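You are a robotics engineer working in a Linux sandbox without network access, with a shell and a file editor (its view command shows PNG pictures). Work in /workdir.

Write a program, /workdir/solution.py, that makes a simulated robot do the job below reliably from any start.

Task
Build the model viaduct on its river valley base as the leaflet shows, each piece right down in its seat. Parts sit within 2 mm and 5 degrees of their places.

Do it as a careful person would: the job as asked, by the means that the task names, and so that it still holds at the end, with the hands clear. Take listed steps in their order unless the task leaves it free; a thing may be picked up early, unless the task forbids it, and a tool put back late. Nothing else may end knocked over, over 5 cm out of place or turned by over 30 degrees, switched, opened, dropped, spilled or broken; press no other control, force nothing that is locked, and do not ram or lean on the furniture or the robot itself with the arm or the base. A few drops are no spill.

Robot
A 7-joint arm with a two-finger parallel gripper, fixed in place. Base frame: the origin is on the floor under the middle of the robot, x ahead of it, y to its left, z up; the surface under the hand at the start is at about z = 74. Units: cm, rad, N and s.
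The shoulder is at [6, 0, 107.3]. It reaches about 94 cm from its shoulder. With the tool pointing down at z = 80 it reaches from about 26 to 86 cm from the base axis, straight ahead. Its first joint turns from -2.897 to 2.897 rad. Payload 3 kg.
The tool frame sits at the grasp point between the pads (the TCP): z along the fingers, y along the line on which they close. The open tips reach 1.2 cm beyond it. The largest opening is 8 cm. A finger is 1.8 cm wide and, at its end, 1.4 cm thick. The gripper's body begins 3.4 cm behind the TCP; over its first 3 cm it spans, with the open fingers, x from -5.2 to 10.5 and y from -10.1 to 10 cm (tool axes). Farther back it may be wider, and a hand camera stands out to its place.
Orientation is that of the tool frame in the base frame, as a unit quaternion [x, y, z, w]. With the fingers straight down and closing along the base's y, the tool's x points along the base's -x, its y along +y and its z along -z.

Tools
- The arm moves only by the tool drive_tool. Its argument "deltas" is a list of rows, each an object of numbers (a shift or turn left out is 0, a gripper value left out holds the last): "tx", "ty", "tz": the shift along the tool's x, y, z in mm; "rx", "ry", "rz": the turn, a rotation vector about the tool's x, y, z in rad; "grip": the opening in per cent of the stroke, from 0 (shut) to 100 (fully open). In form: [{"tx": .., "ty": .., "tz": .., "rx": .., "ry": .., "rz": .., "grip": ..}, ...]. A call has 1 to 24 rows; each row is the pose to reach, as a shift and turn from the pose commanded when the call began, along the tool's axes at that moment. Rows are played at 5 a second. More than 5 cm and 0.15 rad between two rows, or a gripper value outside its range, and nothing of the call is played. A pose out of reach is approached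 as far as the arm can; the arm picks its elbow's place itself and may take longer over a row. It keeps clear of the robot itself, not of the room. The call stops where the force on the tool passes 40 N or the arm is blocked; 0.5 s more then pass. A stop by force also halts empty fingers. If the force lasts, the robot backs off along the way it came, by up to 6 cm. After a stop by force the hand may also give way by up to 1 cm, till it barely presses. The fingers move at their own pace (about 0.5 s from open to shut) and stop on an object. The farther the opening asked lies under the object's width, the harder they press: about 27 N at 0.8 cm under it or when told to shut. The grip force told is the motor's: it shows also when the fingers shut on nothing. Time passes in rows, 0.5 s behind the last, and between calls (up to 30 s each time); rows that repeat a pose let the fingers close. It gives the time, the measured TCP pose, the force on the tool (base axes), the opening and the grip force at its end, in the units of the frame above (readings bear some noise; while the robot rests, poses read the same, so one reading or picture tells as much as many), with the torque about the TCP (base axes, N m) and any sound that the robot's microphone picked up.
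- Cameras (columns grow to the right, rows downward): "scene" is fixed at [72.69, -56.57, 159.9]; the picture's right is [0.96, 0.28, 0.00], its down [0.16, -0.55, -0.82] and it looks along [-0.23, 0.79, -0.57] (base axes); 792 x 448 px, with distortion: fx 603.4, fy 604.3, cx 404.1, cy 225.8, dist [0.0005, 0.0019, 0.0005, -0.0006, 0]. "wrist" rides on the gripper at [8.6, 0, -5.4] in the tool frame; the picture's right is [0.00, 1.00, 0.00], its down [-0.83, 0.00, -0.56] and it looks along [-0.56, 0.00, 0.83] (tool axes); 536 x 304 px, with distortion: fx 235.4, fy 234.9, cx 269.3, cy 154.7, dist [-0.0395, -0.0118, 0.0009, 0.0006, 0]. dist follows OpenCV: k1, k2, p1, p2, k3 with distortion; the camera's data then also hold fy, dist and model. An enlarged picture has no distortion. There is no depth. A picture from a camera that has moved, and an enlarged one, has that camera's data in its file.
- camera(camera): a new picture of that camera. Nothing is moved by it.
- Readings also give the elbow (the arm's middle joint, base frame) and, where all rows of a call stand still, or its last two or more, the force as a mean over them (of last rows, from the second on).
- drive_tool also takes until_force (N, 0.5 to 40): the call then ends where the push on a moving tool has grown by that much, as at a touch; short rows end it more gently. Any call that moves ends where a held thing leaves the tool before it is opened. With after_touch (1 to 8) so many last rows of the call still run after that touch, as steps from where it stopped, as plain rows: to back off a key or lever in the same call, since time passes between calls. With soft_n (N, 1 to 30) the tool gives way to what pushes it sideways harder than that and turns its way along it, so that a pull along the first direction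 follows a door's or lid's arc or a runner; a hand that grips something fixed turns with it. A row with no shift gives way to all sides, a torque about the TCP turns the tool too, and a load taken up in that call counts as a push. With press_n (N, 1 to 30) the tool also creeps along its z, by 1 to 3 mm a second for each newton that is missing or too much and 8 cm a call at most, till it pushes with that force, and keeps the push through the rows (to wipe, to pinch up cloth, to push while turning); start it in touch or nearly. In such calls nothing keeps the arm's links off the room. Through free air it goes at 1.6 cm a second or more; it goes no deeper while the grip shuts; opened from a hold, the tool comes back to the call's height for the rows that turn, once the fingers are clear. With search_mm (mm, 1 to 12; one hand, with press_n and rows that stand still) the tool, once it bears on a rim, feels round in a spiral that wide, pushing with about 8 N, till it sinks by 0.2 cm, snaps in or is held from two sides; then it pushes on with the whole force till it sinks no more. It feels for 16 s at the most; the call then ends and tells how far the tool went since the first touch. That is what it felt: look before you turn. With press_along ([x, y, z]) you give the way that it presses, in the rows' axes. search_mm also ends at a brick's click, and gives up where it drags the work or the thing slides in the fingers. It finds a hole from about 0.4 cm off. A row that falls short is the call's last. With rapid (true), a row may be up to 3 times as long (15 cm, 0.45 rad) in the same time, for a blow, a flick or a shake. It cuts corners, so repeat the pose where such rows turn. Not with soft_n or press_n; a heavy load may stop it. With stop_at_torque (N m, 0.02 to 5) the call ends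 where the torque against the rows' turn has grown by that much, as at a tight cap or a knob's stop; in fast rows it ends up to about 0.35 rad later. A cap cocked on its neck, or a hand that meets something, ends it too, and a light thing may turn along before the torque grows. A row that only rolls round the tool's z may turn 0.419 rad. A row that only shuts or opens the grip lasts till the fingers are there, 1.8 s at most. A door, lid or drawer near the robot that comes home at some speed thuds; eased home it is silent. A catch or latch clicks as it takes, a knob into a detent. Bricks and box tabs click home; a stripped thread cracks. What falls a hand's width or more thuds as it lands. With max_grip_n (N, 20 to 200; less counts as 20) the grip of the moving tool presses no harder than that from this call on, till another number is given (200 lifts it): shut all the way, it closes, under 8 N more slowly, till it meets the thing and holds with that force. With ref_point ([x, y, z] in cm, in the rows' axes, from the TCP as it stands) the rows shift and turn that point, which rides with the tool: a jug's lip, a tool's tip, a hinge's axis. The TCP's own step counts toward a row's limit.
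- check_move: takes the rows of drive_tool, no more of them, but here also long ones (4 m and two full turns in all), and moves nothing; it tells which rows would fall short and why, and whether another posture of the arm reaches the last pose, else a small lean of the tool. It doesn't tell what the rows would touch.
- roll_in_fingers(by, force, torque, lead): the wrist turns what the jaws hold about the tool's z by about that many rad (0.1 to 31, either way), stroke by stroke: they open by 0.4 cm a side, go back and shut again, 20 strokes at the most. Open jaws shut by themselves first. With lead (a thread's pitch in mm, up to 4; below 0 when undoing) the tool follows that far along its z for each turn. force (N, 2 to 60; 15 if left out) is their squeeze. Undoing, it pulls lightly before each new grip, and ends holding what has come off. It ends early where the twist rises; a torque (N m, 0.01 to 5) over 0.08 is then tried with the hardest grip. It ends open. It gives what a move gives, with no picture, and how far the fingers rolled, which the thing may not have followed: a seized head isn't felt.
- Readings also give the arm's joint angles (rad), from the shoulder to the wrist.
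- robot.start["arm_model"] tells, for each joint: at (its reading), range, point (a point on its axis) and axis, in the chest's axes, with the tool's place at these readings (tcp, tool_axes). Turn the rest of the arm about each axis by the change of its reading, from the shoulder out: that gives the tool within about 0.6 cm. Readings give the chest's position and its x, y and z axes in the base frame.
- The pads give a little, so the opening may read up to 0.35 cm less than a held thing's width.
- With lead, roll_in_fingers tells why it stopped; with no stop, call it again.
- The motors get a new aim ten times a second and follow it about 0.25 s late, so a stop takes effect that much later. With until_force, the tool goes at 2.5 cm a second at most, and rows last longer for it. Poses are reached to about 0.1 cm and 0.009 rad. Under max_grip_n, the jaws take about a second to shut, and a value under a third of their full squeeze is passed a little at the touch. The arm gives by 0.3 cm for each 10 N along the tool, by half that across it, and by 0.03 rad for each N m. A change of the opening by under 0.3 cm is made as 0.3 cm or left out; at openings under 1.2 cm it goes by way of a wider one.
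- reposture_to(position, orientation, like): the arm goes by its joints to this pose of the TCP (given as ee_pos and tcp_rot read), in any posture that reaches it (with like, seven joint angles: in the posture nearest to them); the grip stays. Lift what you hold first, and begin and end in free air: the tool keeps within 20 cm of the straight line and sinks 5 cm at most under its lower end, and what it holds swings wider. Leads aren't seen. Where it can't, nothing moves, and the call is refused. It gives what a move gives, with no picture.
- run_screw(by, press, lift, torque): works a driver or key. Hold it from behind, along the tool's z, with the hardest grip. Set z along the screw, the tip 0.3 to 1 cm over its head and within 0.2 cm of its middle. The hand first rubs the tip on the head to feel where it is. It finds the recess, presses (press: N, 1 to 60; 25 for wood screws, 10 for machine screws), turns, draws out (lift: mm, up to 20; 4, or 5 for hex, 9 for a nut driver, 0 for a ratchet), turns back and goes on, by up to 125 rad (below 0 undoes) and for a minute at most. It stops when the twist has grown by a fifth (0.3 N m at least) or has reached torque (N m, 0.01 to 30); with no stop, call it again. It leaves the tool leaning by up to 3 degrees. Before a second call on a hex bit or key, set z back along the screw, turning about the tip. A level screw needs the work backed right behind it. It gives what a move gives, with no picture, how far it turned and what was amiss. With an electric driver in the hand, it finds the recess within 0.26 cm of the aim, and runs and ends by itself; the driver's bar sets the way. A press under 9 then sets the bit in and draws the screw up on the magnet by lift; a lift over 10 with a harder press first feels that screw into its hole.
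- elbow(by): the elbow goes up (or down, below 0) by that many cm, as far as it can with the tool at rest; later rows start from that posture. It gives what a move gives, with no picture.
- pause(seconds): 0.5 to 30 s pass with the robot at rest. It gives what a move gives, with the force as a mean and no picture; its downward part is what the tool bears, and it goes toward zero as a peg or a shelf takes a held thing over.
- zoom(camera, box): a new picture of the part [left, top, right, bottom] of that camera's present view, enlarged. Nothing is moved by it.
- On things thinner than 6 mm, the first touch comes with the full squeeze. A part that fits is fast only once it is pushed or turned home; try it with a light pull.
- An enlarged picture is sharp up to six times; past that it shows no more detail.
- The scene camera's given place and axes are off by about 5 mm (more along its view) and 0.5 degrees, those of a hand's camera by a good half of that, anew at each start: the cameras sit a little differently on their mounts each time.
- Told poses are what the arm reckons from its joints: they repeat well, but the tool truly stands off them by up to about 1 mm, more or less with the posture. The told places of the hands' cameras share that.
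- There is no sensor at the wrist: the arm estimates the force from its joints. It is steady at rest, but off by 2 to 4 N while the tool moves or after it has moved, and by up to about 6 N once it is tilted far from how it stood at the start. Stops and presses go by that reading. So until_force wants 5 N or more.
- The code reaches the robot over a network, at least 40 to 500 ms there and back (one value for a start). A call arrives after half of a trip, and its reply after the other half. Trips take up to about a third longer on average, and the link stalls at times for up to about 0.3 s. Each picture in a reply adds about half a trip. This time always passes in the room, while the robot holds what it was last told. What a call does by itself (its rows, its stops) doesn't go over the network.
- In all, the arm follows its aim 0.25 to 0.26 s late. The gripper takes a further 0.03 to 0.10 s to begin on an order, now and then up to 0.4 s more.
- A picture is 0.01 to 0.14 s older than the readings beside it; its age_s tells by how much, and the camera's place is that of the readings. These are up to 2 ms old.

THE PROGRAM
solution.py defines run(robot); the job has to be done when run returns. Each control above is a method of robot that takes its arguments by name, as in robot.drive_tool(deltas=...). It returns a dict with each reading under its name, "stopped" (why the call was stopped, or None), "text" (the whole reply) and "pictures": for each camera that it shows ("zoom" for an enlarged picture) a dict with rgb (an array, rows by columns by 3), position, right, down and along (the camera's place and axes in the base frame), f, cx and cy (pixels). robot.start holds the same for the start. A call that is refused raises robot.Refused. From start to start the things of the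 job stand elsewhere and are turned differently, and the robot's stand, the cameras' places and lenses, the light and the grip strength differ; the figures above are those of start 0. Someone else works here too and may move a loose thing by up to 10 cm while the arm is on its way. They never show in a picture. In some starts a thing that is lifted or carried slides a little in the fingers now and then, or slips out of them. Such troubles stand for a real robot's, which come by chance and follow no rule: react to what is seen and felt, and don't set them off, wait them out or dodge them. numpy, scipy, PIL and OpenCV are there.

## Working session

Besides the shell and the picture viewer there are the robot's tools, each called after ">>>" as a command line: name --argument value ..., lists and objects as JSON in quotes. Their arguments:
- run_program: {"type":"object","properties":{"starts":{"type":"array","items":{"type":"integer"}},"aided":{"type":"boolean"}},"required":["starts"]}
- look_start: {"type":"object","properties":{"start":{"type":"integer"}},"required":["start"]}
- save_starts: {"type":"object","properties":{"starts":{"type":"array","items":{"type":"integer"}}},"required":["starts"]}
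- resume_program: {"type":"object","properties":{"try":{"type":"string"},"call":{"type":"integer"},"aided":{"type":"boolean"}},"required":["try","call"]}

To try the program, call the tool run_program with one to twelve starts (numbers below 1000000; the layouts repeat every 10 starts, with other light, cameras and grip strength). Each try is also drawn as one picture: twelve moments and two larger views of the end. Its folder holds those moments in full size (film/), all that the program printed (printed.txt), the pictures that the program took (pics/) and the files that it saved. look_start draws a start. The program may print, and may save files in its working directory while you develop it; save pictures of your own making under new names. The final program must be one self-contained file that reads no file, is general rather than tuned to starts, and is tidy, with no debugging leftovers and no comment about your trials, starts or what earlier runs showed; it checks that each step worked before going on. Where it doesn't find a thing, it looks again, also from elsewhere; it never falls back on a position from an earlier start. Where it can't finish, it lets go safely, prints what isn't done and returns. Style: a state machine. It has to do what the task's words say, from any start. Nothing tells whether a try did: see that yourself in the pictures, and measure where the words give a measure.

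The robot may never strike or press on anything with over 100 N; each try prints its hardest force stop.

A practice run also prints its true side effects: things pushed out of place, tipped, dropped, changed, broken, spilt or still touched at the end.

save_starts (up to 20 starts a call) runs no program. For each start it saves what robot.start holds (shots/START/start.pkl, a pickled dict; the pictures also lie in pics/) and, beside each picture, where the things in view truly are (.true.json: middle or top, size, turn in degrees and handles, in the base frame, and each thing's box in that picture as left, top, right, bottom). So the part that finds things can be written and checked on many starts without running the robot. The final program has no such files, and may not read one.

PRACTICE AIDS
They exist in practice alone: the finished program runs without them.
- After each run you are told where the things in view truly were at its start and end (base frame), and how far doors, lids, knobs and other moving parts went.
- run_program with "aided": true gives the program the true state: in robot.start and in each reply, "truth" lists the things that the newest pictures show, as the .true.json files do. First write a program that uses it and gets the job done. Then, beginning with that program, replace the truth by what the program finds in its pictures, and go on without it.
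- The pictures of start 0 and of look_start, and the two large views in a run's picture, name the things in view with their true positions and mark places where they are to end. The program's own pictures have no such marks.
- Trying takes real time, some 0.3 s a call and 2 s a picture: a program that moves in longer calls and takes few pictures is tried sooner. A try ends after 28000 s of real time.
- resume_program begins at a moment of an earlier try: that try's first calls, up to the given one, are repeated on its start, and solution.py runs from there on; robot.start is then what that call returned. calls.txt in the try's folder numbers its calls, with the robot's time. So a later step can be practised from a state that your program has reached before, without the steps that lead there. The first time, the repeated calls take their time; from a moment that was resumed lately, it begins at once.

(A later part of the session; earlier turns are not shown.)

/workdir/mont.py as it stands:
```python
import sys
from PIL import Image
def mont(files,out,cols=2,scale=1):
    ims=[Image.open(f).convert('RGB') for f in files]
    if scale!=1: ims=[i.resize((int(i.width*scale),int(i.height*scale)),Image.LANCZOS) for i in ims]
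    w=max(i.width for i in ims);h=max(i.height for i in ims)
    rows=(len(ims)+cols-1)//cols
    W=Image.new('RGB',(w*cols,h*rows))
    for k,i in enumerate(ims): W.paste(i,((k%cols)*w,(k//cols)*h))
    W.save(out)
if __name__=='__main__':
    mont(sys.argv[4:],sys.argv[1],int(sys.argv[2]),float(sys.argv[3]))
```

```bash
cd /workdir; cat dev/bench.py dev/builder.py
```

```text
# ---------------------------------------------------------------- the bench, and planning

TABLE = 74.0


class Transfer:
    """One piece's way to its seat (`step` is its place in the leaflet) or to a stopover on a tray."""

    def __init__(self, part, grip, openings, step=None, goal=None):
        self.part, self.grip, self.step, self.goal = part, grip, step, goal
        self.taking, self.leaving = openings
        self.held = inverse(grip.tool)
        self.bumps = self.pushes = 0


class Bench:
    """What is known of the things on the table, and how the hand can get at them."""

    def __init__(self, arm):
        self.arm = arm
        self.base, self.trays, self.loose, self.built = None, [], [], {}

    @property
    def model(self):
        return [self.base, *self.built.values()] if self.base else []

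    @property
    def things(self):
        return self.model + self.trays + self.loose

    def others(self, part):
        return [thing for thing in self.things if thing is not part]

    def seat(self, step):
        return self.base.pose @ LEAFLET[step][1]

    def lay_flat(self, base_pose):
        """Puts the base, with all that is built on it, level on the table."""
        self.base.pose = flat_pose(*base_pose[:2, 3], TABLE, yaw_of(base_pose))
        for step, part in self.built.items():
            part.pose = self.seat(step)

    def missing(self, kind):
        wanted = sum(piece is kind and step not in self.built for step, (piece, _) in enumerate(LEAFLET))
        return wanted - sum(part.kind is kind for part in self.loose)

    def ground(self, middle, radius, pitch):
        """Spots round a point on which something could lie, by the material there."""
        size = int(2 * radius / pitch) + 1
        camera = pose((*middle[:2], TABLE + 2000), tool_axes(0))
        view = View(np.zeros((size, size, 3)), 2000 / pitch, (size / 2, size / 2), camera)
        rendering = Rendering(view, self.model + self.trays + [Body(TOP, pose(UP * TABLE))])
        pixels = np.indices((size, size)).reshape(2, -1).T
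        pixels = pixels[np.linalg.norm(pixels - view.centre, axis=1) < size / 2]
        faces, rays = rendering.at(pixels), view.rays(pixels)
        spots = apply(camera, rays / np.einsum("ij,ij->i", rays, rendering.planes[faces])[:, None])
        materials = rendering.materials[faces]
        return {MATERIALS[index]: spots[materials == index] for index in set(materials)}

    def room(self, points, scene):
        return min([points[:, 2].min() - TABLE] + [body.distance(points, 1.5).min() for body in scene])

    def headroom(self, points, scene, margin):
        """How far points have to rise to be over everything that stands near or under them."""
        rise = TABLE + margin - points[:, 2].min()
        for body in scene:
            corners = body.corners
            sides = ConvexHull(corners[:, :2]).equations
            over = (points[:, :2] @ sides[:, :2].T + sides[:, 2]).max(axis=1) < margin
            if over.any():
                rise = max(rise, corners[:, 2].max() + margin - points[over, 2].min())
        return rise

    def opening(self, part, grip, scene):
        """How wide the fingers can open round a part where it is; None if the hand or arm has no room there."""
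        tool = part.pose @ grip.tool
        palm = apply(tool, PALM_SKIN)
        if self.room(palm, scene) < 0.6 or part.distance(palm).min() < 0.25:
            return None
        if self.arm.forearm_room(tool, np.vstack([body.corners for body in scene])) < 1.0:
            return None
        for play in (1.8, 1.2, 0.7):
            gap = min(grip.width + play, STROKE)
            if self.room(apply(tool, finger_skin(gap)), scene) > 0.12:
                return gap
        return None

    def ways_to_take(self, part, scene):
        """Yields (cost, grip, opening), the easiest first."""
        rated = [(grip.cost + self.arm.strain(part.pose @ grip.tool), grip) for grip in part.kind.grips]
        for cost, grip in sorted(rated, key=lambda entry: entry[0]):
            opening = self.opening(part, grip, scene) if cost < np.inf else None
            if opening:
                yield cost, grip, opening

    def to_seat(self, parts, step):
        """The easiest way to carry one of some parts straight to a seat."""
        kind, rated = LEAFLET[step][0], []
        for part, end, grip in product(parts, kind.ends, kind.grips):
            cost = self.arm.strain(part.pose @ grip.tool) + self.arm.strain(self.seat(step) @ end @ grip.tool)
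            rated.append((cost + grip.cost, part, end, grip))
        for cost, part, end, grip in sorted(rated, key=lambda entry: entry[0]):
            if cost == np.inf:
                break
            scene = self.others(part)
            taking = self.opening(part, grip, scene)
            leaving = taking and self.opening(Part(kind, self.seat(step) @ end), grip, scene)
            if leaving:
                return Transfer(part, grip, (taking, leaving), step, LEAFLET[step][1] @ end)
        return None

    def free_places(self, part, rest):
        """Poses on the trays at which a part would lie clear of everything else."""
        kind, scene = part.kind, self.others(part)
        for tray in self.trays:
            length, width = tray.shape.high[:2] * 2
            for yaw in np.arange(12) * np.pi / 6:
                lying = flat_pose(0, 0, TRAY, yaw) @ kind.rests[rest]
                span = np.abs(apply(lying, kind.shape.hull)[:, :2]).max(axis=0) * 2 + 1
                if span[0] > length or span[1] > width:
                    continue
                for spot in spots_in(np.eye(4), length - span[0], width - span[1], 2.5):
                    place = tray.pose @ pose(spot) @ lying
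                    skin = apply(place, kind.skin)
                    skin = skin[skin[:, 2] < TABLE + TRAY + 1.5] + UP * 0.3
                    if tray.distance(skin).min() > 0.15 and all(
                            body.distance(skin, 1.5).min() >= 1.5 for body in scene if body is not tray):
                        yield place

    def to_stopover(self, part, rest=0):
        """The easiest way to set a part down on a tray, where it can be taken again with an upright hand."""
        scene = self.others(part)
        ways = list(islice(self.ways_to_take(part, scene), 6))
        places = list(self.free_places(part, rest)) if ways else []
        easiest = sorted(part.kind.grips, key=lambda grip: grip.cost)[:2]
        rated = []
        for place in places:
            later = min(self.arm.strain(place @ grip.tool) for grip in easiest)
            later += 0.02 * offset(place, part.pose)
            rated += [(later + cost + self.arm.strain(place @ grip.tool), place, grip, taking)
                      for cost, grip, taking in ways if later < np.inf]
        for cost, place, grip, taking in sorted(rated, key=lambda entry: entry[0]):
            if cost == np.inf:
                break
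            stand_in = Part(part.kind, place)
            leaving = self.opening(stand_in, grip, scene)
            if leaving and any(self.opening(stand_in, other, scene) for other in easiest):
                return Transfer(part, grip, (taking, leaving), goal=place)
        return None

    def shut_in(self, step):
        """The loose parts that can be taken now, but no longer once a step is done."""
        piece = Part(LEAFLET[step][0], self.seat(step))
        return [part for part in self.loose if part.kind is not piece.kind
                and not any(self.ways_to_take(part, self.others(part) + [piece]))
                and any(self.ways_to_take(part, self.others(part)))]


# ---------------------------------------------------------------- the state machine

# Where the hand camera looks from, in the base's frame: the point looked at, camera yaw and lean in degrees.
STATIONS = [(-28, -6, 290, 0), (-14, -6, 345, 12), (0, -10, 270, -15), (14, -6, 195, 0),
            (34, -8, 230, 12), (34, -8, 310, 0)]

# How far a pose may be off, as shifts and turns. Negative entries are not widened when more leeway is given.
LYING = np.array([0.3, 0.3, -0.06, -0.003, -0.003, 0.03])
PROPPED = np.array([0.3, 0.3, -0.2, -0.03, -0.03, 0.03])
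STANDING = np.array([0.12, 0.12, -0.08, -0.003, -0.003, 0.005])
IN_HAND = np.array([0.2, -0.08, 0.2, -0.012, 0.04, -0.012])
SEATED = np.array([0.15, 0.15, 0.2, 0.02, 0.02, 0.02])
PUSH = 14.0
DITHER = (0, -1, 1, -2, 2)


class Builder:
    """Each state is a method that does one thing, checks it and returns the state that follows."""

    def __init__(self, robot):
        self.arm = Arm(robot)
        self.cameras = Cameras(robot, self.arm)
        self.bench = Bench(self.arm)
        self.job, self.carrying = None, False
        self.lost_at, self.searches = None, 0
        self.setbacks = Counter()

    def run(self):
        state = self.find_base
        while state:
            state = state()

    def setback(self, reason, limit, state):
        """Goes on with a state, unless the same thing has gone wrong too often for the present step."""
        key = reason, len(self.bench.built)
        self.setbacks[key] += 1
        if self.setbacks[key] <= limit:
            return state
        print(f"Giving up: {reason}.")
        return self.give_up

    def lose(self, reason, where):
        """Forgets the part in work, so that it is looked for round a point."""
        self.bench.loose.remove(self.job.part)
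        self.carrying, self.lost_at, self.searches = False, where.copy(), 0
        return self.setback(f"the {self.job.part.kind.name} {reason}", 5, self.seek)

    # ---- moving

    def outline(self, tool):
        """Points on the hand and on what it carries, with the tool at a pose."""
        points = [PALM_SKIN, finger_skin(self.arm.gap)]
        if self.carrying:
            points.append(apply(self.job.held, self.job.part.kind.skin))
        return apply(tool, np.vstack(points))

    def above(self, tool, margin):
        obstacles = self.bench.others(self.job.part if self.carrying else None)
        return raised(tool, max(0.0, self.bench.headroom(self.outline(tool), obstacles, margin)))

    def travel(self, goal, opening=None):
        """Up, across over everything that stands in between, and down to a pose."""
        arm = self.arm
        height = max(self.above(place, 2.5)[2, 3] for place in [arm.aim] + arm.path(arm.aim, goal, 4.0))
        start, end = (arm.within_reach(raised(place, height - place[2, 3])) for place in (arm.aim, goal))
        return arm.follow(arm.path(arm.aim, start, 3.0) + arm.path(start, end, 4.5) + arm.path(end, goal, 3.0), opening)

    def target(self):
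        job = self.job
        return job.goal if job.step is None else self.bench.base.pose @ job.goal

    def hover(self, height, aside=0.0):
        """The tool pose that holds the part over its goal."""
        shift = UP * height + self.bench.base.pose[:3, 0] * aside
        return pose(shift) @ self.target() @ inverse(self.job.held)

    def dropped(self):
        return not self.arm.holds(self.job.grip.width)

    # ---- looking

    def pictures_of(self, points):
        return [self.cameras.look("wrist"), self.cameras.look("wrist", points)]

    def refit_part(self, views, part, leeway=(1, 4)):
        sigma = LYING if part.pose[2, 2] > 0.9995 else PROPPED
        frame = flat_pose(*part.middle, yaw_of(part.pose))
        return refit(views, [part], self.bench.things, frame, sigma, leeway)

    def refit_model(self, views, frame, leeway=(1, 4)):
        self.bench.lay_flat(self.bench.base.pose)
        return refit(views, self.bench.model, self.bench.things, frame, STANDING, leeway)

    def calibrate(self, views):
        self.cameras.correct("wrist", calibrate(views, self.bench.things, self.cameras.correction["wrist"]))

    def tour(self, tools):
        """Pictures of the hand camera from some poses, taken in the handier order."""
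        if offset(tools[-1], self.arm.tool) < offset(tools[0], self.arm.tool):
            tools = tools[::-1]
        views = []
        for tool in tools:
            self.travel(self.above(tool, 2.5))
            views.append(self.cameras.look("wrist"))
        return views

    # ---- taking stock

    def find_base(self):
        arm, bench = self.arm, self.bench
        spots = spots_in(flat_pose(*arm.shoulder[:2], TABLE), 176, 176, 1.5)
        spots = spots[np.abs(np.linalg.norm(spots[:, :2] - arm.shoulder[:2], axis=1) - 60) < 28]
        for camera in ("scene", "wrist"):
            for bench.base in search([self.cameras.look(camera)], BASE, [], {"table": spots}):
                return self.survey
        return self.setback("the base is not to be seen", 6, self.find_base)

    def survey(self):
        arm, bench = self.arm, self.bench
        arm.move(arm.within_reach(raised(arm.tool, max(0.0, TABLE + 24 - arm.tool[2, 3]))), opening=STROKE)
        bench.trays, bench.loose = [], []
        origin = bench.base.pose
        views = self.tour([self.cameras.aimed(apply(origin, (x, y, 0)), yaw_of(origin) + np.radians(yaw),
                                              np.radians(lean), 24) for x, y, yaw, lean in STATIONS])
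        if not self.refit_model(views, origin, (5,)):
            return self.setback("the base is not to be seen", 6, self.find_base)
        bench.lay_flat(bench.base.pose)
        self.calibrate(views)
        spots = spots_in(bench.base.pose @ flat_pose(0, -8, 0), 110, 50, 1.5)
        for tray_kind, kinds in TRAYS.items():
            best = []
            for tray in search(views, tray_kind, bench.things, {"table": spots}, 3, least=0.2):
                best = max(best, self.search_tray(views, tray), key=len)
                if len(best) > sum(map(bench.missing, kinds)):
                    break
            if best:
                bench.trays.append(best[0])
                bench.loose += best[1:]
                spots = spots[best[0].distance(spots, 6.0) > 5]
        self.calibrate(views)
        return self.select

    def search_tray(self, views, tray):
        """The tray, followed by the pieces that stand square on it."""
        found = [tray]
        for kind in filter(self.bench.missing, TRAYS[tray.kind]):
            if kind is PARAPET:
                spots = apply(tray.pose, [(x, y, TRAY + HOLDER) for x, y in HOLDERS])
            else:
                spots = spots_in(raised(tray.pose, TRAY), *tray.shape.high[:2] * 2, kind.grain)
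            yaws = yaw_of(tray.pose) + np.arange(2 if kind.reversible else 4) * np.pi / 2
            found += search(views, kind, self.bench.things + found, {"wood": spots}, self.bench.missing(kind), yaws)
        return found

    def seek(self):
        """Looks for missing pieces, in whatever way they lie, in widening circles and from new sides."""
        arm, bench = self.arm, self.bench
        radius, height = 14 + 7 * self.searches, 21 + 3 * self.searches
        middle = np.r_[self.lost_at[:2], TABLE + 1]
        inward = np.arctan2(*(arm.shoulder - middle)[1::-1])
        sides = (-55, 45, 135) if self.searches % 2 == 0 else (-85, 0, 95, 170)
        arm.move(arm.within_reach(raised(arm.aim, max(0.0, TABLE + height - arm.aim[2, 3]))), opening=STROKE)
        views = self.tour([self.cameras.aimed(middle, inward - np.radians(side), 0.0, height) for side in sides])
        for thing in bench.trays + bench.loose:
            if in_sight(views, thing, bench.things) and thing in bench.loose and not self.refit_part(views, thing):
                bench.loose.remove(thing)
        for kind in filter(bench.missing, PIECES):
            ground = bench.ground(middle, radius, kind.grain)
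            bench.loose += search(views, kind, bench.things, ground, bench.missing(kind),
                                  rests=range(len(kind.rests)), tilt=0.05)
        self.searches += 1
        return self.select

    # ---- one piece

    def select(self):
        bench = self.bench
        step = min(set(range(len(LEAFLET))) - set(bench.built), default=None)
        if step is None:
            return self.finish
        kind = LEAFLET[step][0]
        parts = [part for part in bench.loose if part.kind is kind]
        if not parts:
            return self.setback(f"no {kind.name} is to be seen", 2, self.seek)
        stopovers = (bench.to_stopover(part) for part in bench.shut_in(step))
        self.job = (next(filter(None, stopovers), None) or bench.to_seat(parts, step)
                    or next(filter(None, map(bench.to_stopover, parts)), None))
        if not self.job:
            return self.setback(f"no {kind.name} can be taken", 0, self.select)
        return self.look_at_end if self.job.part.kind is TRACK else self.approach

    def look_at_end(self):
        """Finds where the long track lies lengthwise."""
        part = self.job.part
        tool = part.pose @ self.job.grip.tool
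        views = self.tour([self.above(raised(tool @ pose((17, 0, 0)), 7), 2.5)])
        end = pose(apply(tool, (19, 0, 0)), part.pose[:3, :3])
        if not refit(views, [part], self.bench.things, end, LYING * (4, 1, 1, 1, 1, 0.3), (1, 2)):
            return self.lose("is not where it was", part.middle)
        return self.approach

    def approach(self):
        """Hovers over the part and looks whether it lies where it is thought to."""
        job = self.job
        for _ in range(2):
            aim = job.part.pose @ job.grip.tool
            self.travel(self.above(aim, 1.8), job.taking)
            if not self.refit_part([self.cameras.look("wrist", job.part.corners, 2.0)], job.part):
                return self.lose("is not where it was", job.part.middle)
            if offset(job.part.pose @ job.grip.tool, aim) < 0.6:
                return self.grasp
        return self.setback("the part keeps moving", 4, self.select)

    def grasp(self):
        arm, job = self.arm, self.job
        aim = job.part.pose @ job.grip.tool
        over = raised(aim, arm.aim[2, 3] - aim[2, 3] - 0.5)
        arm.follow(arm.path(arm.aim, over, 0.5) + arm.path(over, aim, 0.65), until_force=8)
        if offset(arm.tool, aim) < 0.35:
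            if arm.stopped:
                arm.slide(UP * 0.2)
            arm.set_opening(0)
            if not self.dropped():
                job.held = inverse(arm.tool) @ job.part.pose
                self.carrying = True
                return self.carry
            arm.set_opening(job.taking)
        arm.move(self.above(arm.aim, 1.8), 1.5)
        return self.setback(f"the {job.part.kind.name} could not be gripped", 3, self.approach)

    def carry(self):
        arm = self.arm
        arrived = arm.slide(UP * 1.5, 0.7) and self.travel(self.above(self.hover(0), 1.0))
        if self.dropped():
            return self.lose("slipped out", arm.tool[:3, 3])
        if not arrived:
            return self.setback("the way is blocked", 3, self.carry)
        return self.set_down if self.job.step is None else self.align

    def measure_held(self, views):
        arm, job = self.arm, self.job
        job.part.pose = arm.tool @ job.held
        if not refit(views, [job.part], self.bench.things, arm.tool, IN_HAND, (1, 3, 7), 0.17):
            return False
        job.held = inverse(arm.tool) @ job.part.pose
        return True

    def set_down(self):
        arm, job = self.arm, self.job
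        if self.measure_held([self.cameras.look("wrist")]):
            arm.move(self.above(self.hover(0), 1.0), 0.5, until_force=8)
        self.lower(-0.8, 0, 0.3, 8)
        return self.release

    def measure(self):
        """Finds the held part and the model in the same pictures, so that the camera's errors cancel."""
        arm, job = self.arm, self.job
        job.part.pose = arm.tool @ job.held
        views = self.pictures_of(np.vstack([job.part.corners, apply(self.target(), job.part.shape.hull)]))
        return self.refit_model(views, self.target()) and self.measure_held(views)

    def settle(self, height, aside, tolerance):
        """Corrects the hand till the part hangs true over its goal."""
        arm, job = self.arm, self.job
        for _ in range(6):
            if not self.measure():
                return False
            aim = self.hover(height, aside)
            askew = pose(job.part.pose[:3, 3], self.target()[:3, :3])
            error = offset(aim @ job.held, job.part.pose, job.part.shape.hull, 2)
            if error < 0.3 and offset(askew, job.part.pose, job.part.kind.foot, 2) < tolerance:
                if offset(askew, job.part.pose, job.part.shape.hull) < 0.2:
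                    return True
            if not arm.nudge(aim, self.bench.base.pose[:3, 0]):
                return False
        return False

    def lower(self, height, aside, step, force):
        """Sets the part's foot over its goal, then goes straight down to a height."""
        arm = self.arm
        foot = (arm.tool @ self.job.held)[:3, 3] + (arm.aim - arm.tool)[:3, 3]
        shift = (self.hover(height, aside) @ self.job.held)[:3, 3] - foot
        over = pose(shift * (1, 1, 0) - UP * 0.15) @ arm.aim
        return arm.follow([over] + arm.path(over, pose(shift) @ arm.aim, step), until_force=force)

    def align(self):
        """Brings the part down beside its neighbours to just over its seat."""
        arm, bench, job = self.arm, self.bench, self.job
        kind = job.part.kind
        low = kind.entry + 0.6
        column = np.vstack([apply(raised(self.target(), low + rise), kind.skin) for rise in (0.3, 2, 4)])
        rooms = {aside: bench.room(column + bench.base.pose[:3, 0] * aside, bench.model) for aside in (0, 0.2, -0.2)}
        aside = 0 if rooms[0] > 0.25 else max(rooms, key=rooms.get)
        aside += 0.05 * DITHER[job.bumps % len(DITHER)]
        high = (arm.tool @ job.held)[2, 3] - self.target()[2, 3]
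        if self.settle(high, aside, 0.07) and self.lower(low, aside, 0.45, 8) and self.settle(low, 0, 0.07):
            return self.insert
        if self.dropped():
            return self.lose("slipped out", arm.tool[:3, 3])
        job.bumps += 1
        arm.move(self.above(arm.aim, 1.0), 1.0)
        return self.setback(f"the {kind.name} cannot be brought to its seat", 4, self.align)

    def insert(self):
        arm, job = self.arm, self.job
        self.lower(-0.8, 0.2 * DITHER[job.pushes] * (job.part.kind in (TRACK, PARAPET)), 0.2, PUSH)
        job.pushes += 1
        proud = (arm.tool @ job.held)[2, 3] - self.target()[2, 3]
        if proud < 0.2 or self.dropped():
            return self.release
        arm.slide(UP * (job.part.kind.entry + 0.6 - proud), 0.5)
        return self.setback(f"the {job.part.kind.name} does not go into its seat", 4, self.align)

    def release(self):
        arm, job = self.arm, self.job
        job.part.pose = self.target()
        arm.set_opening(job.leaving)
        self.carrying = False
        arm.move(self.above(arm.aim, 1.8), 1.5)
        return self.verify

    def verify(self):
        bench, job = self.bench, self.job
        part = job.part
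        views = self.pictures_of(part.corners)
        if job.step is None:
            return self.select if self.refit_part(views, part) else self.lose("has moved", part.middle)
        self.refit_model(views, self.target())
        part.pose = self.target()
        if not refit(views, [part], bench.things, self.target(), SEATED, lenience=0.17):
            return self.lose("has left its seat", part.middle)
        if offset(part.pose, self.target(), part.shape.hull) > 0.25:
            return self.setback(f"the {part.kind.name} is not seated", 3, self.select)
        bench.loose.remove(part)
        bench.built[job.step] = part
        bench.lay_flat(bench.base.pose)
        return self.select

    # ---- ending

    def finish(self):
        self.arm.move(self.arm.within_reach(raised(self.arm.tool, 8)))
        print("The viaduct is built.")

    def give_up(self):
        undone = Counter(kind.name for step, (kind, _) in enumerate(LEAFLET) if step not in self.bench.built)
        print("Not done:", ", ".join(f"{count} x {name}" for name, count in undone.items()))


def run(robot):
    Builder(robot).run()
```

```bash
cd /workdir; cat dev/devhook.py dev/trailer.py dev/tools.py dev/sub.py dev/lg.py dev/from.sh; ls runs
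```

```text
"""dev-only logging: log.txt, overlays in dbg/, pickled views, state snapshots for resume"""
import os, time, json, pickle, types, traceback, io, zlib
import numpy as np, cv2
import tools
class Stop(Exception): pass
def f(a,n=2): return '['+' '.join('%.*f'%(n,x) for x in np.ravel(a))+']'
def wrap(G):
    L=types.SimpleNamespace(**G)
    def run(robot):
        cfg=json.load(open('/workdir/dev/cfg.json'))
        os.makedirs('dbg',exist_ok=True); os.makedirs('snap',exist_ok=True)
        fh=open('log.txt','w'); t0=time.time(); S=types.SimpleNamespace(calls=0,n=0,clock=0,state='',depth=0,notes=[])
        def log(*a): print(*a,file=fh,flush=True)
        statics={}
        for k in [v for v in G.values() if isinstance(v,L.Kind)]+list(L.TRAYS):
            statics['k'+k.name]=k; statics['s'+k.name]=k.shape
            for i,g in enumerate(k.grips): statics['g%s%d'%(k.name,i)]=g
        statics['top']=L.TOP; statics['finger']=L.FINGER; statics['palm']=L.PALM
        for k,v in G.items():
            if isinstance(v,type) and v.__module__==L.Kind.__module__: statics['c'+k]=v
        class Proxy:
            Refused=robot.Refused; start=robot.start
            def __getattr__(s,name):
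                fn=getattr(robot,name)
                def call(**kw):
                    S.calls+=1; r=fn(**kw); S.clock=r.get('clock',S.clock)
                    if name!='zoom' and 'ee_pos' in r:
                        opt={k:v for k,v in kw.items() if k!='deltas'}
                        T=L.pose(r['ee_pos'],L.Rotation.from_quat(r['tcp_rot']).as_matrix())
                        log('   #%d %s n=%d %s -> %s yaw%.1f lean%.1f F%s gap%.2f/%.0f'%(S.calls,name[:5],len(kw.get('deltas',())),opt or '',f(r['ee_pos']),np.degrees(L.yaw_of(T)),np.degrees(np.arccos(min(1,-T[2,2]))),f(r['contact_force'],1),r['finger_gap'],r['gripper_force']),'J'+f(r['joint angles'],1) if cfg.get('joints') else '',('STOP '+str(r['stopped'])) if r['stopped'] else '', ('SOUND '+str(r['sound'])) if r.get('sound') else '')
                        if r['stopped'] or cfg.get('text'): log('      TEXT',r['text'][:260].replace('\n',' | '))
                    return r
                return call
        proxy=Proxy(); statics['robot']=proxy
        names={id(v):k[1:] for k,v in statics.items() if k[0]=='s'}
        ids={id(v):k for k,v in statics.items()}
        class P(pickle.Pickler):
            def persistent_id(s,o): return ids.get(id(o))
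        class U(pickle.Unpickler):
            def persistent_load(s,k): return statics[k]
        def dump(o,path):
            b=io.BytesIO(); P(b).dump(o); open(path,'wb').write(zlib.compress(b.getvalue(),1))
        def slim(v): return dict(rgb=v.rgb.astype(np.uint8),f=v.f,centre=v.centre,pose=v.pose,screens=[('finger' if b.shape is L.FINGER else 'palm' if b.shape is L.PALM else 'link',b.pose) for b in v.screens])
        loc0,search0,cal0=G['locate'],G['search'],G['calibrate']
        def locate(views,group,scene,frame,sigma,*a,**k):
            if S.depth: return loc0(views,group,scene,frame,sigma,*a,**k)
            before=group[0].pose.copy(); t=time.time()
            rec=dict(views=[slim(v) for v in views],scene=[(names[id(b.shape)],b.pose.copy(),b in group) for b in list(scene)+[g for g in group if g not in scene]],frame=frame,sigma=sigma) if cfg.get('record') else None
            q=loc0(views,group,scene,frame,sigma,*a,**k); S.n+=1
            tw=L.pose_twist(L.inverse(frame)@group[0].pose@L.inverse(before)@frame)
            name=names[id(group[0].shape)]+('' if hasattr(group[0],'kind') else '(cam)')
            log('   L%03d %s q=%.2f d=%s r=%s (%.1fs)'%(S.n,name,q,f(tw[:3]),f(np.degrees(tw[3:]),1),time.time()-t))
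            if rec: rec['q']=q; open('dbg/%03d.pkl'%S.n,'wb').write(zlib.compress(pickle.dumps(rec),1))
            if cfg.get('overlay') or q<0.6:
                sc=[b for b in scene if b not in group]+list(group)
                tools.grid([tools.overlay(L,v,sc,1,group,'L%d %s %s %.2f'%(S.n,S.state,name,q)) for v in views],min(2,len(views)),'dbg/%03d.jpg'%S.n)
            return q
        def search(views,kind,scene,spots,*a,**k):
            S.depth+=1; t=time.time()
            try: r=search0(views,kind,scene,spots,*a,**k)
            finally: S.depth-=1
            log('   search %s spots=%d views=%d (%.1fs):'%(kind.name,sum(map(len,spots.values())),len(views),time.time()-t),' '.join(f(p.pose[:3,3])+'%.1f'%np.degrees(L.yaw_of(p.pose))+('' if p.pose[2,2]>.99 else 'TILT%.0f'%np.degrees(np.arccos(np.clip(p.pose[2,2],-1,1)))) for p in r))
            return r
        def calibrate(views,bodies,known):
            t=time.time(); S.n+=1
            if cfg.get('record'): open('dbg/%03d_cal.pkl'%S.n,'wb').write(zlib.compress(pickle.dumps(dict(views=[slim(v) for v in views],scene=[(b.kind.name,b.pose.copy(),True) for b in bodies],known=known)),1))
            c=cal0(views,bodies,known); rise=0; tw=L.pose_twist(known@c)
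            log('   calibrate %s %s rise %.3f (%.1fs)'%(f(tw[:3],3),f(tw[3:],4),rise,time.time()-t))
            if cfg.get('overlay'): tools.grid([tools.overlay(L,v,bodies,1) for v in views],3,'dbg/%03d_cal.jpg'%S.n)
            return c
        G.update(locate=locate,search=search,calibrate=calibrate)
        B=L.Builder; sb0=B.setback
        def setback(self,reason,*a,**k):
            log('!! SETBACK',reason); S.notes.append('%d:%s'%(len(self.bench.built),reason)); return sb0(self,reason,*a,**k)
        B.setback=setback
        try:
            if cfg.get('resume'):
                b=B.__new__(B); d,name=U(io.BytesIO(zlib.decompress(open(cfg['resume'],'rb').read()))).load(); b.__dict__.update(d)
                if b.job: b.job.__dict__.setdefault('bumps',0); b.job.__dict__.setdefault('pushes',0)
                state=getattr(b,cfg.get('resume_state') or name); S.calls=int(os.path.basename(cfg['resume']).split('_')[0])
            else:
                b=B(proxy); state=b.first_state() if hasattr(b,'first_state') else b.find_base
                for fr in b.cameras.frames.values(): fr.rgb=None
            while state:
                S.state=state.__name__; j=b.job
                log('%s  [built %d, clock %.0f, real %.0f, call %d]'%(S.state.upper(),len(b.bench.built),S.clock,time.time()-t0,S.calls),
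                    '%s step %s at %s lean %.0f open %s'%(j.part.kind.name,j.step,f(j.part.pose[:3,3]),np.degrees(np.arccos(-j.grip.tool[2,2])),f([j.taking,j.leaving],1)) if j and S.state=='approach' else '')
                if S.state in cfg.get('snap',['select','align']): dump((b.__dict__,S.state),'snap/%04d_%s.pkl'%(S.calls,S.state))
                if S.state=='select' and len(b.bench.built)>=cfg.get('stop_built',99): break
                if len(S.notes)>cfg.get('max_setbacks',99): break
                if 'hook' in cfg:
                    import importlib; state=importlib.import_module(cfg['hook']).before(L,b,state,S,log,cfg) or state
                state=b.advance(state) if hasattr(b,'advance') else state()
            print('built %d calls %d clock %.0f real %.0f'%(len(b.bench.built),S.calls,S.clock,time.time()-t0),'; '.join(S.notes)[:600])
        except Exception:
            log(traceback.format_exc()); print(traceback.format_exc()[-900:])
        finally:
            G.update(locate=loc0,search=search0,calibrate=cal0); B.setback=sb0; fh.close()
    return run


# ================= DEV TRAILER (never part of the final file) =================
import sys as _sys
_sys.path.insert(0, '/workdir/dev')
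import devhook as _devhook
run = _devhook.wrap(globals())
"""dev-only drawing helpers; takes the module namespace of the built program"""
import numpy as np, cv2, pickle, os, time, types
def load(parts=('core','sight','kit','arm','bench','builder')):
    m=types.ModuleType('lib')
    src=''.join(open('/workdir/dev/%s.py'%p).read() for p in parts)
    open('/tmp/lib_built.py','w').write(src)
    exec(compile(src,'/tmp/lib_built.py','exec'),m.__dict__)
    return m
def overlay(L,view,bodies,scale=2,group=None,text=None):
    R=L.Rendering(view,bodies)
    im=cv2.resize(view.rgb.astype(np.uint8),None,fx=scale,fy=scale,interpolation=cv2.INTER_CUBIC)
    group=[b for b in (group if group is not None else bodies) if b in R.first]
    if group:
        E=L.Edges(R,group)
        if len(E.points):
            s,w=L.nearest_steps(E.read(4),np.zeros(len(E.points)),1.6)
            for p,n,ww,tr in zip(view.project(E.points),E.normal,w/E.trust,E.trust):
                t=np.array([-n[1],n[0]])*3.5; f=lambda q:tuple(np.round(((q+.5)*scale-.5)*16).astype(int).tolist())
                cv2.line(im,f(p-t),f(p+t),((0,255,255) if tr==1 else (0,255,0)) if ww>.3 else ((255,0,0) if tr==1 else (255,0,255)),1,cv2.LINE_AA,4)
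    if text: cv2.putText(im,text,(4,14),cv2.FONT_HERSHEY_SIMPLEX,.45,(0,0,0),3,cv2.LINE_AA); cv2.putText(im,text,(4,14),cv2.FONT_HERSHEY_SIMPLEX,.45,(255,255,0),1,cv2.LINE_AA)
    return im
def grid(ims,cols,out):
    h=max(i.shape[0] for i in ims);w=max(i.shape[1] for i in ims)
    W=np.zeros((h*((len(ims)+cols-1)//cols),w*cols,3),np.uint8)
    for k,i in enumerate(ims): W[k//cols*h:k//cols*h+i.shape[0],k%cols*w:k%cols*w+i.shape[1]]=i
    cv2.imwrite(out,W[...,::-1])
def toview(L,p,corr=np.eye(4)):
    rgb=p['rgb']
    if p.get('dist') is not None and np.any(p['dist']):
        K=np.array([[p['f'],0,p['cx']-.5],[0,p.get('fy',p['f']),p['cy']-.5],[0,0,1]]); K2=K.copy(); K2[1,1]=p['f']
        rgb=cv2.undistort(rgb,K,np.array(p['dist'],float),None,K2)
    return L.View(rgb,p['f'],(p['cx']-.5,p['cy']-.5),L.camera_pose(p)@corr)
import zlib
def kinds(L): return {k.name:k for k in [v for v in L.__dict__.values() if isinstance(v,L.Kind)]+list(L.TRAYS)}
def unslim(L,d):
    v=L.View(d['rgb'],d['f'],d['centre'],d['pose'].copy()); v.screens=[L.Body(L.FINGER if n=='finger' else L.PALM,p) for n,p in d['screens']]; return v
def record(L,path):
    r=pickle.loads(zlib.decompress(open(path,'rb').read())); K=kinds(L)
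    views=[unslim(L,v) for v in r['views']]; scene=[L.Part(K[n],p.copy()) for n,p,g in r['scene']]
    return views,scene,[b for b,e in zip(scene,r['scene']) if e[2]],r
def f(a,n=2): return '['+' '.join('%.*f'%(n,x) for x in np.ravel(a))+']'
def sub(fn,a,b,cnt=1):
    fn=fn if fn.startswith('/') else '/workdir/dev/'+fn
    s=open(fn).read(); assert a in s,(fn,a); open(fn,'w').write(s.replace(a,b,cnt))
def cut(fn,a,b,new):
    fn='/workdir/dev/'+fn; s=open(fn).read(); i=s.index(a); j=s.index(b,i) if b else len(s); open(fn,'w').write(s[:i]+new+s[j:])
import sys,re
# lg.py RUN from_call to_call : compact log
run=sys.argv[1]; a=int(sys.argv[2]) if len(sys.argv)>2 else 0; b=int(sys.argv[3]) if len(sys.argv)>3 else 1e9
call=0
for l in open(f'/workdir/runs/{run}/log.txt'):
    m=re.search(r'#(\d+) |call (\d+)\]',l)
    if m: call=int(m.group(1) or m.group(2))
    if not a<=call<=b or 'TEXT' in l: continue
    l=l.rstrip().replace("{'until_force': ","uf").replace('}','').replace(' drive ',' ').replace('stopped in row','row').replace('the force on the tool','F')
    l=re.sub(r' \(\d\.\ds\)','',l); l=re.sub(r'  \[built (\d+), clock (\d+), real \d+, call \d+\]',r' b\1 t\2',l); l=re.sub('; the commanded.*','',l)
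    if len(sys.argv)<5: l=re.sub(r' J\[.*?\]','',l)
    print(l[:210])
#!/bin/sh
# from.sh RUN built_from [built_to]
n=$(grep "built $2," /workdir/runs/$1/log.txt | head -1 | sed 's/.*call \([0-9]*\)\].*/\1/')
m=$(grep "built ${3:-99}," /workdir/runs/$1/log.txt | head -1 | sed 's/.*call \([0-9]*\)\].*/\1/')
python3 /workdir/dev/lg.py $1 $n ${m:-9999} | sed 's/-0\.0\([] ]\)/0\1/g; s/ 0\.0\([] ]\)/ 0\1/g; s/changed by as much as was asked/rose/' | cut -c1-130
002_start0
003_start6
004_start6
005_start6
006_start6
007_start6
008_start6
009_start16
009_start6
010_start6
011_start3
011_start6
012_start1
012_start2
013_start2
013_start4
014_start4
```

```bash
cd /workdir; sh dev/from.sh 014_start4 10 | head -120; ls runs/014_start4 runs/014_start4/snap runs/014_start4/dbg | head -120
```

```text
SELECT b10 t384
APPROACH b10 t384 parapet step 10 at [22.77 57.88 75.21] lean 8 open [2.4 2.4]
   #224 n=15  -> [22.70 57.85 80.28] yaw-48.7 lean8.0 F[0.3 0.6 -0.1] gap2.37/0
   L029 parapet q=0.69 d=[0.08 -0.05 0.01] r=[0 0 0.0]
   L030 parapet q=0.69 d=[0.00 0.00 0.00] r=[0 0 0.0]
GRASP b10 t389
   #226 n=6 uf8 -> [22.77 57.74 77.89] yaw-48.7 lean8.0 F[0.9 1.5 0.1] gap2.37/0
   #227 n=2  -> [22.77 57.73 77.90] yaw-49.2 lean8.0 F[0.4 1.8 -0.3] gap0.58/24
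CARRY b10 t393
   #228 n=3  -> [22.73 57.71 79.36] yaw-49.2 lean8.0 F[1.5 0.8 -0.3] gap0.58/23
   #229 n=17  -> [41.34 70.28 96.40] yaw-50.1 lean8.1 F[2.1 0.7 0.5] gap0.58/24
ALIGN b10 t398
   L031 base q=0.76 d=[0.02 0.03 0.04] r=[0.2 0 0.1]
   L032 parapet q=0.35 d=[-0.01 0.05 -0.04] r=[0.0 -0.1 0]
   L033 parapet q=0.48 d=[0.00 0.00 -0.00] r=[0.0 0 0]
   #232 n=9 uf8 -> [41.58 70.22 93.60] yaw-50.1 lean8.1 F[1.1 1.4 -0.4] gap0.58/23
   L034 base q=0.76 d=[0.02 -0.04 0.01] r=[0.1 -0.1 0]
   L035 parapet q=0.45 d=[0.06 -0.00 -0.05] r=[0.1 0.4 0.1]
   L036 parapet q=0.49 d=[0.02 -0.00 -0.01] r=[0.0 0.1 0]
INSERT b10 t402
   #235 n=14 uf14.0 -> [41.39 70.43 92.35] yaw-50.1 lean8.2 F[-0.4 -0.6 11.5] gap0.58/23
RELEASE b10 t406
   #236 n=2  -> [41.37 70.41 92.36] yaw-50.1 lean8.2 F[0.2 1.1 0.5] gap2.37/0
   #237 n=3  -> [41.32 70.43 94.49] yaw-50.1 lean8.2 F[0.5 2.5 0.3] gap2.37/0
VERIFY b10 t410
   L037 base q=0.75 d=[-0.04 -0.04 0.01] r=[0.1 0 -0.1]
   L038 parapet q=0.42 d=[-0.04 0.02 0.02] r=[-0.2 0.2 -0.2]
   L039 parapet q=0.37 d=[-0.01 -0.00 0.00] r=[0 0.1 0]
SELECT b11 t410
APPROACH b11 t410 parapet step 11 at [25.52 60.21 75.21] lean 0 open [2.4 2.4]
   #240 n=14  -> [25.42 60.21 80.08] yaw-48.9 lean0.3 F[0.3 -1.4 -0.5] gap2.37/0
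   L040 parapet q=0.58 d=[0.02 -0.05 0.01] r=[0.0 0 0]
   L041 parapet q=0.56 d=[0.00 0.00 0.00] r=[0 0 0]
GRASP b11 t415
   #242 n=6 uf8 -> [25.50 60.22 77.78] yaw-49.0 lean0.2 F[1.9 0.3 -0.1] gap2.37/0
   #243 n=2  -> [25.50 60.21 77.78] yaw-49.0 lean0.2 F[1.9 0 -0.2] gap0.54/23
CARRY b11 t418
   #244 n=3  -> [25.51 60.16 79.26] yaw-49.0 lean0.3 F[-0.4 0.2 -0.4] gap0.54/23
   #245 n=19  -> [55.37 53.82 96.28] yaw-50.1 lean0.3 F[1.6 0.9 1.2] gap0.54/23
ALIGN b11 t424
   L042 base q=0.69 d=[0.01 -0.01 0.02] r=[0.0 0 -0.1]
   L043 base q=0.69 d=[0.00 0.00 0.00] r=[0.0 0 0]
   L044 parapet q=0.51 d=[-0.02 -0.02 -0.02] r=[0.1 0.2 0.1]
   L045 parapet q=0.52 d=[0.00 -0.00 -0.00] r=[0.0 0 0.0]
   #248 n=9 uf8 -> [55.15 54.01 93.39] yaw-50.1 lean0.1 F[0.9 1.9 -0.6] gap0.54/23
   L046 base q=0.67 d=[0.00 0.01 0.01] r=[0.0 0 0.0]
   L047 base q=0.68 d=[0.00 0.00 0.00] r=[0.0 0 0.0]
   L048 parapet q=0.68 d=[0.03 -0.00 -0.02] r=[-0.1 0.1 0]
   L049 parapet q=0.69 d=[0.00 -0.00 -0.00] r=[0 0 0.0]
INSERT b11 t428
   #251 n=14 uf14.0 -> [55.27 53.90 92.22] yaw-50.1 lean0.4 F[0.3 -2.0 12.2] gap0.54/23
RELEASE b11 t433
   #252 n=2  -> [55.24 53.87 92.24] yaw-50.1 lean0.3 F[0.9 0.8 0] gap2.43/0
   #253 n=3  -> [55.27 53.85 94.36] yaw-50.1 lean0.2 F[0.4 1.3 1.0] gap2.43/0
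VERIFY b11 t437
   L050 base q=0.61 d=[0.02 -0.08 -0.01] r=[0.1 0.1 -0.1]
   L051 base q=0.62 d=[0.00 -0.00 -0.00] r=[0.0 0 0]
   L052 parapet q=0.42 d=[-0.01 0.04 0.03] r=[-0.1 0.1 0.2]
   L053 parapet q=0.48 d=[-0.00 0.00 0.00] r=[0 0 0.0]
SELECT b12 t437
APPROACH b12 t437 parapet step 12 at [32.02 47.28 75.22] lean 0 open [2.4 2.4]
   #256 n=15  -> [31.98 47.36 80.14] yaw-49.1 lean0.1 F[1.0 0.3 -0.1] gap2.43/0
   L054 parapet q=0.74 d=[0.02 -0.06 0.01] r=[0.0 0 0]
GRASP b12 t442
   #258 n=6 uf8 -> [31.96 47.26 77.72] yaw-49.2 lean0.1 F[1.6 1.2 0.6] gap2.43/0
   #259 n=2  -> [31.96 47.26 77.73] yaw-48.7 lean0.1 F[1.2 2.3 0.8] gap0.54/23
CARRY b12 t446
   #260 n=3  -> [31.95 47.23 79.21] yaw-48.7 lean0.2 F[1.4 2.0 -1.4] gap0.54/23
   #261 n=16  -> [48.41 62.10 96.03] yaw-50.1 lean0.3 F[1.9 0.6 -0.7] gap0.54/23
ALIGN b12 t451
   L055 base q=0.72 d=[-0.01 -0.04 0.04] r=[0.2 0 0.1]
   L056 parapet q=0.55 d=[0.01 -0.01 0.02] r=[0 -0.5 -0.1]
   L057 parapet q=0.55 d=[-0.00 -0.00 -0.00] r=[0 0 0]
   #264 n=8 uf8 -> [48.29 62.14 93.47] yaw-50.1 lean0.3 F[1.2 0.4 1.3] gap0.54/23
   L058 base q=0.59 d=[0.02 -0.05 0.05] r=[0.3 -0.1 0]
   L059 base q=0.65 d=[0.00 0.00 0.00] r=[0.0 0 0]
   L060 parapet q=0.63 d=[0.03 -0.00 -0.04] r=[0.0 0.2 -0.1]
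   L061 parapet q=0.63 d=[0.01 -0.00 -0.01] r=[0.0 0 0]
INSERT b12 t455
   #267 n=14 uf14.0 -> [48.37 62.22 92.27] yaw-50.1 lean0.2 F[1.7 -1.4 12.4] gap0.54/23
RELEASE b12 t460
   #268 n=2  -> [48.36 62.22 92.28] yaw-50.1 lean0.2 F[1.3 -0.1 1.0] gap2.43/0
   #269 n=3  -> [48.29 62.10 94.41] yaw-50.1 lean0.3 F[0.9 0.1 0.2] gap2.43/0
VERIFY b12 t463
   L062 base q=0.66 d=[-0.04 -0.09 0.05] r=[0.3 -0.1 0]
   L063 base q=0.69 d=[-0.00 0.00 0.00] r=[0.0 0 0]
   L064 parapet q=0.11 d=[-0.04 0.03 0.03] r=[-0.1 -0.2 0]
   L065 parapet q=0.25 d=[0.08 -0.77 0.29] r=[4.2 -0.9 0.3]
   L066 parapet q=0.29 d=[0.00 -0.00 -0.00] r=[0.0 0 0]
!! SETBACK the parapet has left its seat
SEEK b12 t463
   #272 n=1  -> [48.29 62.11 94.67] yaw-50.1 lean0.3 F[1.3 1.6 -0.7] gap7.97/0
   #273 n=6  -> [51.66 53.30 95.84] yaw-69.3 lean0.1 F[0.3 0.9 -0.2] gap7.97/0
   #275 n=20  -> [39.10 60.36 95.87] yaw-169.2 lean0.2 F[1.1 0.4 0.7] gap7.97/0
   #277 n=24  -> [41.75 63.94 95.95] yaw-41.3 lean0.2 F[0.0 -0.6 0.1] gap7.97/0
   #278 n=24  -> [44.59 67.75 95.90] yaw96.6 lean0.3 F[0.6 0.1 -0.8] gap7.97/0
   #279 n=2  -> [44.70 67.84 96.05] yaw100.4 lean0.1 F[-0.6 0.3 0.6] gap7.97/0
   L067 parapet q=0.78 d=[0.01 -0.03 0.02] r=[0.0 0 0.1]
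   L068 parapet q=0.64 d=[0.05 -0.03 0.02] r=[0 0 -0.2]
   L069 parapet q=0.85 d=[0.01 0.00 0.00] r=[0 0 0]
   L070 parapet q=0.79 d=[-0.01 -0.06 0.01] r=[0.0 0 0.2]
Traceback (most recent call last):
  File "/workdir/dev/devhook.py", line 93, in run
    state=b.advance(state) if hasattr(b,'advance') else state()
                                                        ~~~~~^^
  File "solution.py", line 1263, in seek
    bench.loose += search(views, kind, bench.things, ground, bench.missing(kind),
                   ~~~~~~^^^^^^^^^^^^^^^^^^^^^^^^^^^^^^^^^^^^^^^^^^^^^^^^^^^^^^^^
  File "/workdir/dev/devhook.py", line 60, in search
    try: r=search0(views,kind,scene,spots,*a,**k)
           ~~~~~~~^^^^^^^^^^^^^^^^^^^^^^^^^^^^^^^
  File "solution.py", line 573, in search
    scores = scan(views, kind, rest, backdrop, spots, turns)
  File "solution.py", line 546, in scan
    *sides, expected = template(kind, rest, backdrop, int(sector))
                       ~~~~~~~~^^^^^^^^^^^^^^^^^^^^^^^^^^^^^^^^^^^
  File "solution.py", line 519, in template
    inner, outer = (sample(image, (pixels + side * 4 * normal)[None])[0] for side in (-1, 1))
runs/014_start4:
calls.txt
dbg
film
film.png
log.txt
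pics
printed.txt
snap
solution.py

runs/014_start4/dbg:
001.jpg
001.pkl
002.jpg
002.pkl
003.jpg
003.pkl
004.jpg
004.pkl
005.jpg
005.pkl
006.jpg
006.pkl
007.jpg
007.pkl
008.jpg
008.pkl
009.jpg
009.pkl
010.jpg
010.pkl
011.jpg
011.pkl
012.jpg
012.pkl
013.jpg
013.pkl
014.jpg
014.pkl
015.jpg
015.pkl
016.jpg
016.pkl
017.jpg
017.pkl
018.jpg
018.pkl
019.jpg
019.pkl
020.jpg
020.pkl
021.jpg
021.pkl
022.jpg
022.pkl
023.jpg
023.pkl
024.jpg
024.pkl
025.jpg
025.pkl
026.jpg
026.pkl
027.jpg
027.pkl
028.jpg
028.pkl
029.jpg
029.pkl
030.jpg
030.pkl
031.jpg
031.pkl
032.jpg
032.pkl
033.jpg
033.pkl
034.jpg
034.pkl
035.jpg
035.pkl
036.jpg
036.pkl
037.jpg
037.pkl
038.jpg
038.pkl
039.jpg
039.pkl
040.jpg
040.pkl
041.jpg
041.pkl
042.jpg
042.pkl
043.jpg
043.pkl
044.jpg
044.pkl
045.jpg
045.pkl
046.jpg
046.pkl
047.jpg
047.pkl
048.jpg
048.pkl
049.jpg
049.pkl
050.jpg
050.pkl
051.jpg
051.pkl
052.jpg
052.pkl
053.jpg
053.pkl
054.jpg
054.pkl
```

View /workdir/start0/pics/000_scene.png

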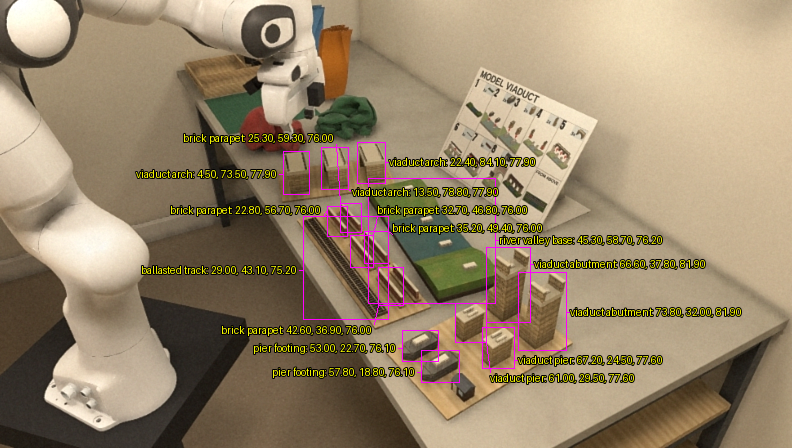

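```bash
cd /workdir/runs/014_start4/dbg; python3 /workdir/mont.py /tmp/m.png 1 1 064.jpg 061.jpg 057.jpg 054.jpg
```

```text
(no output)
```

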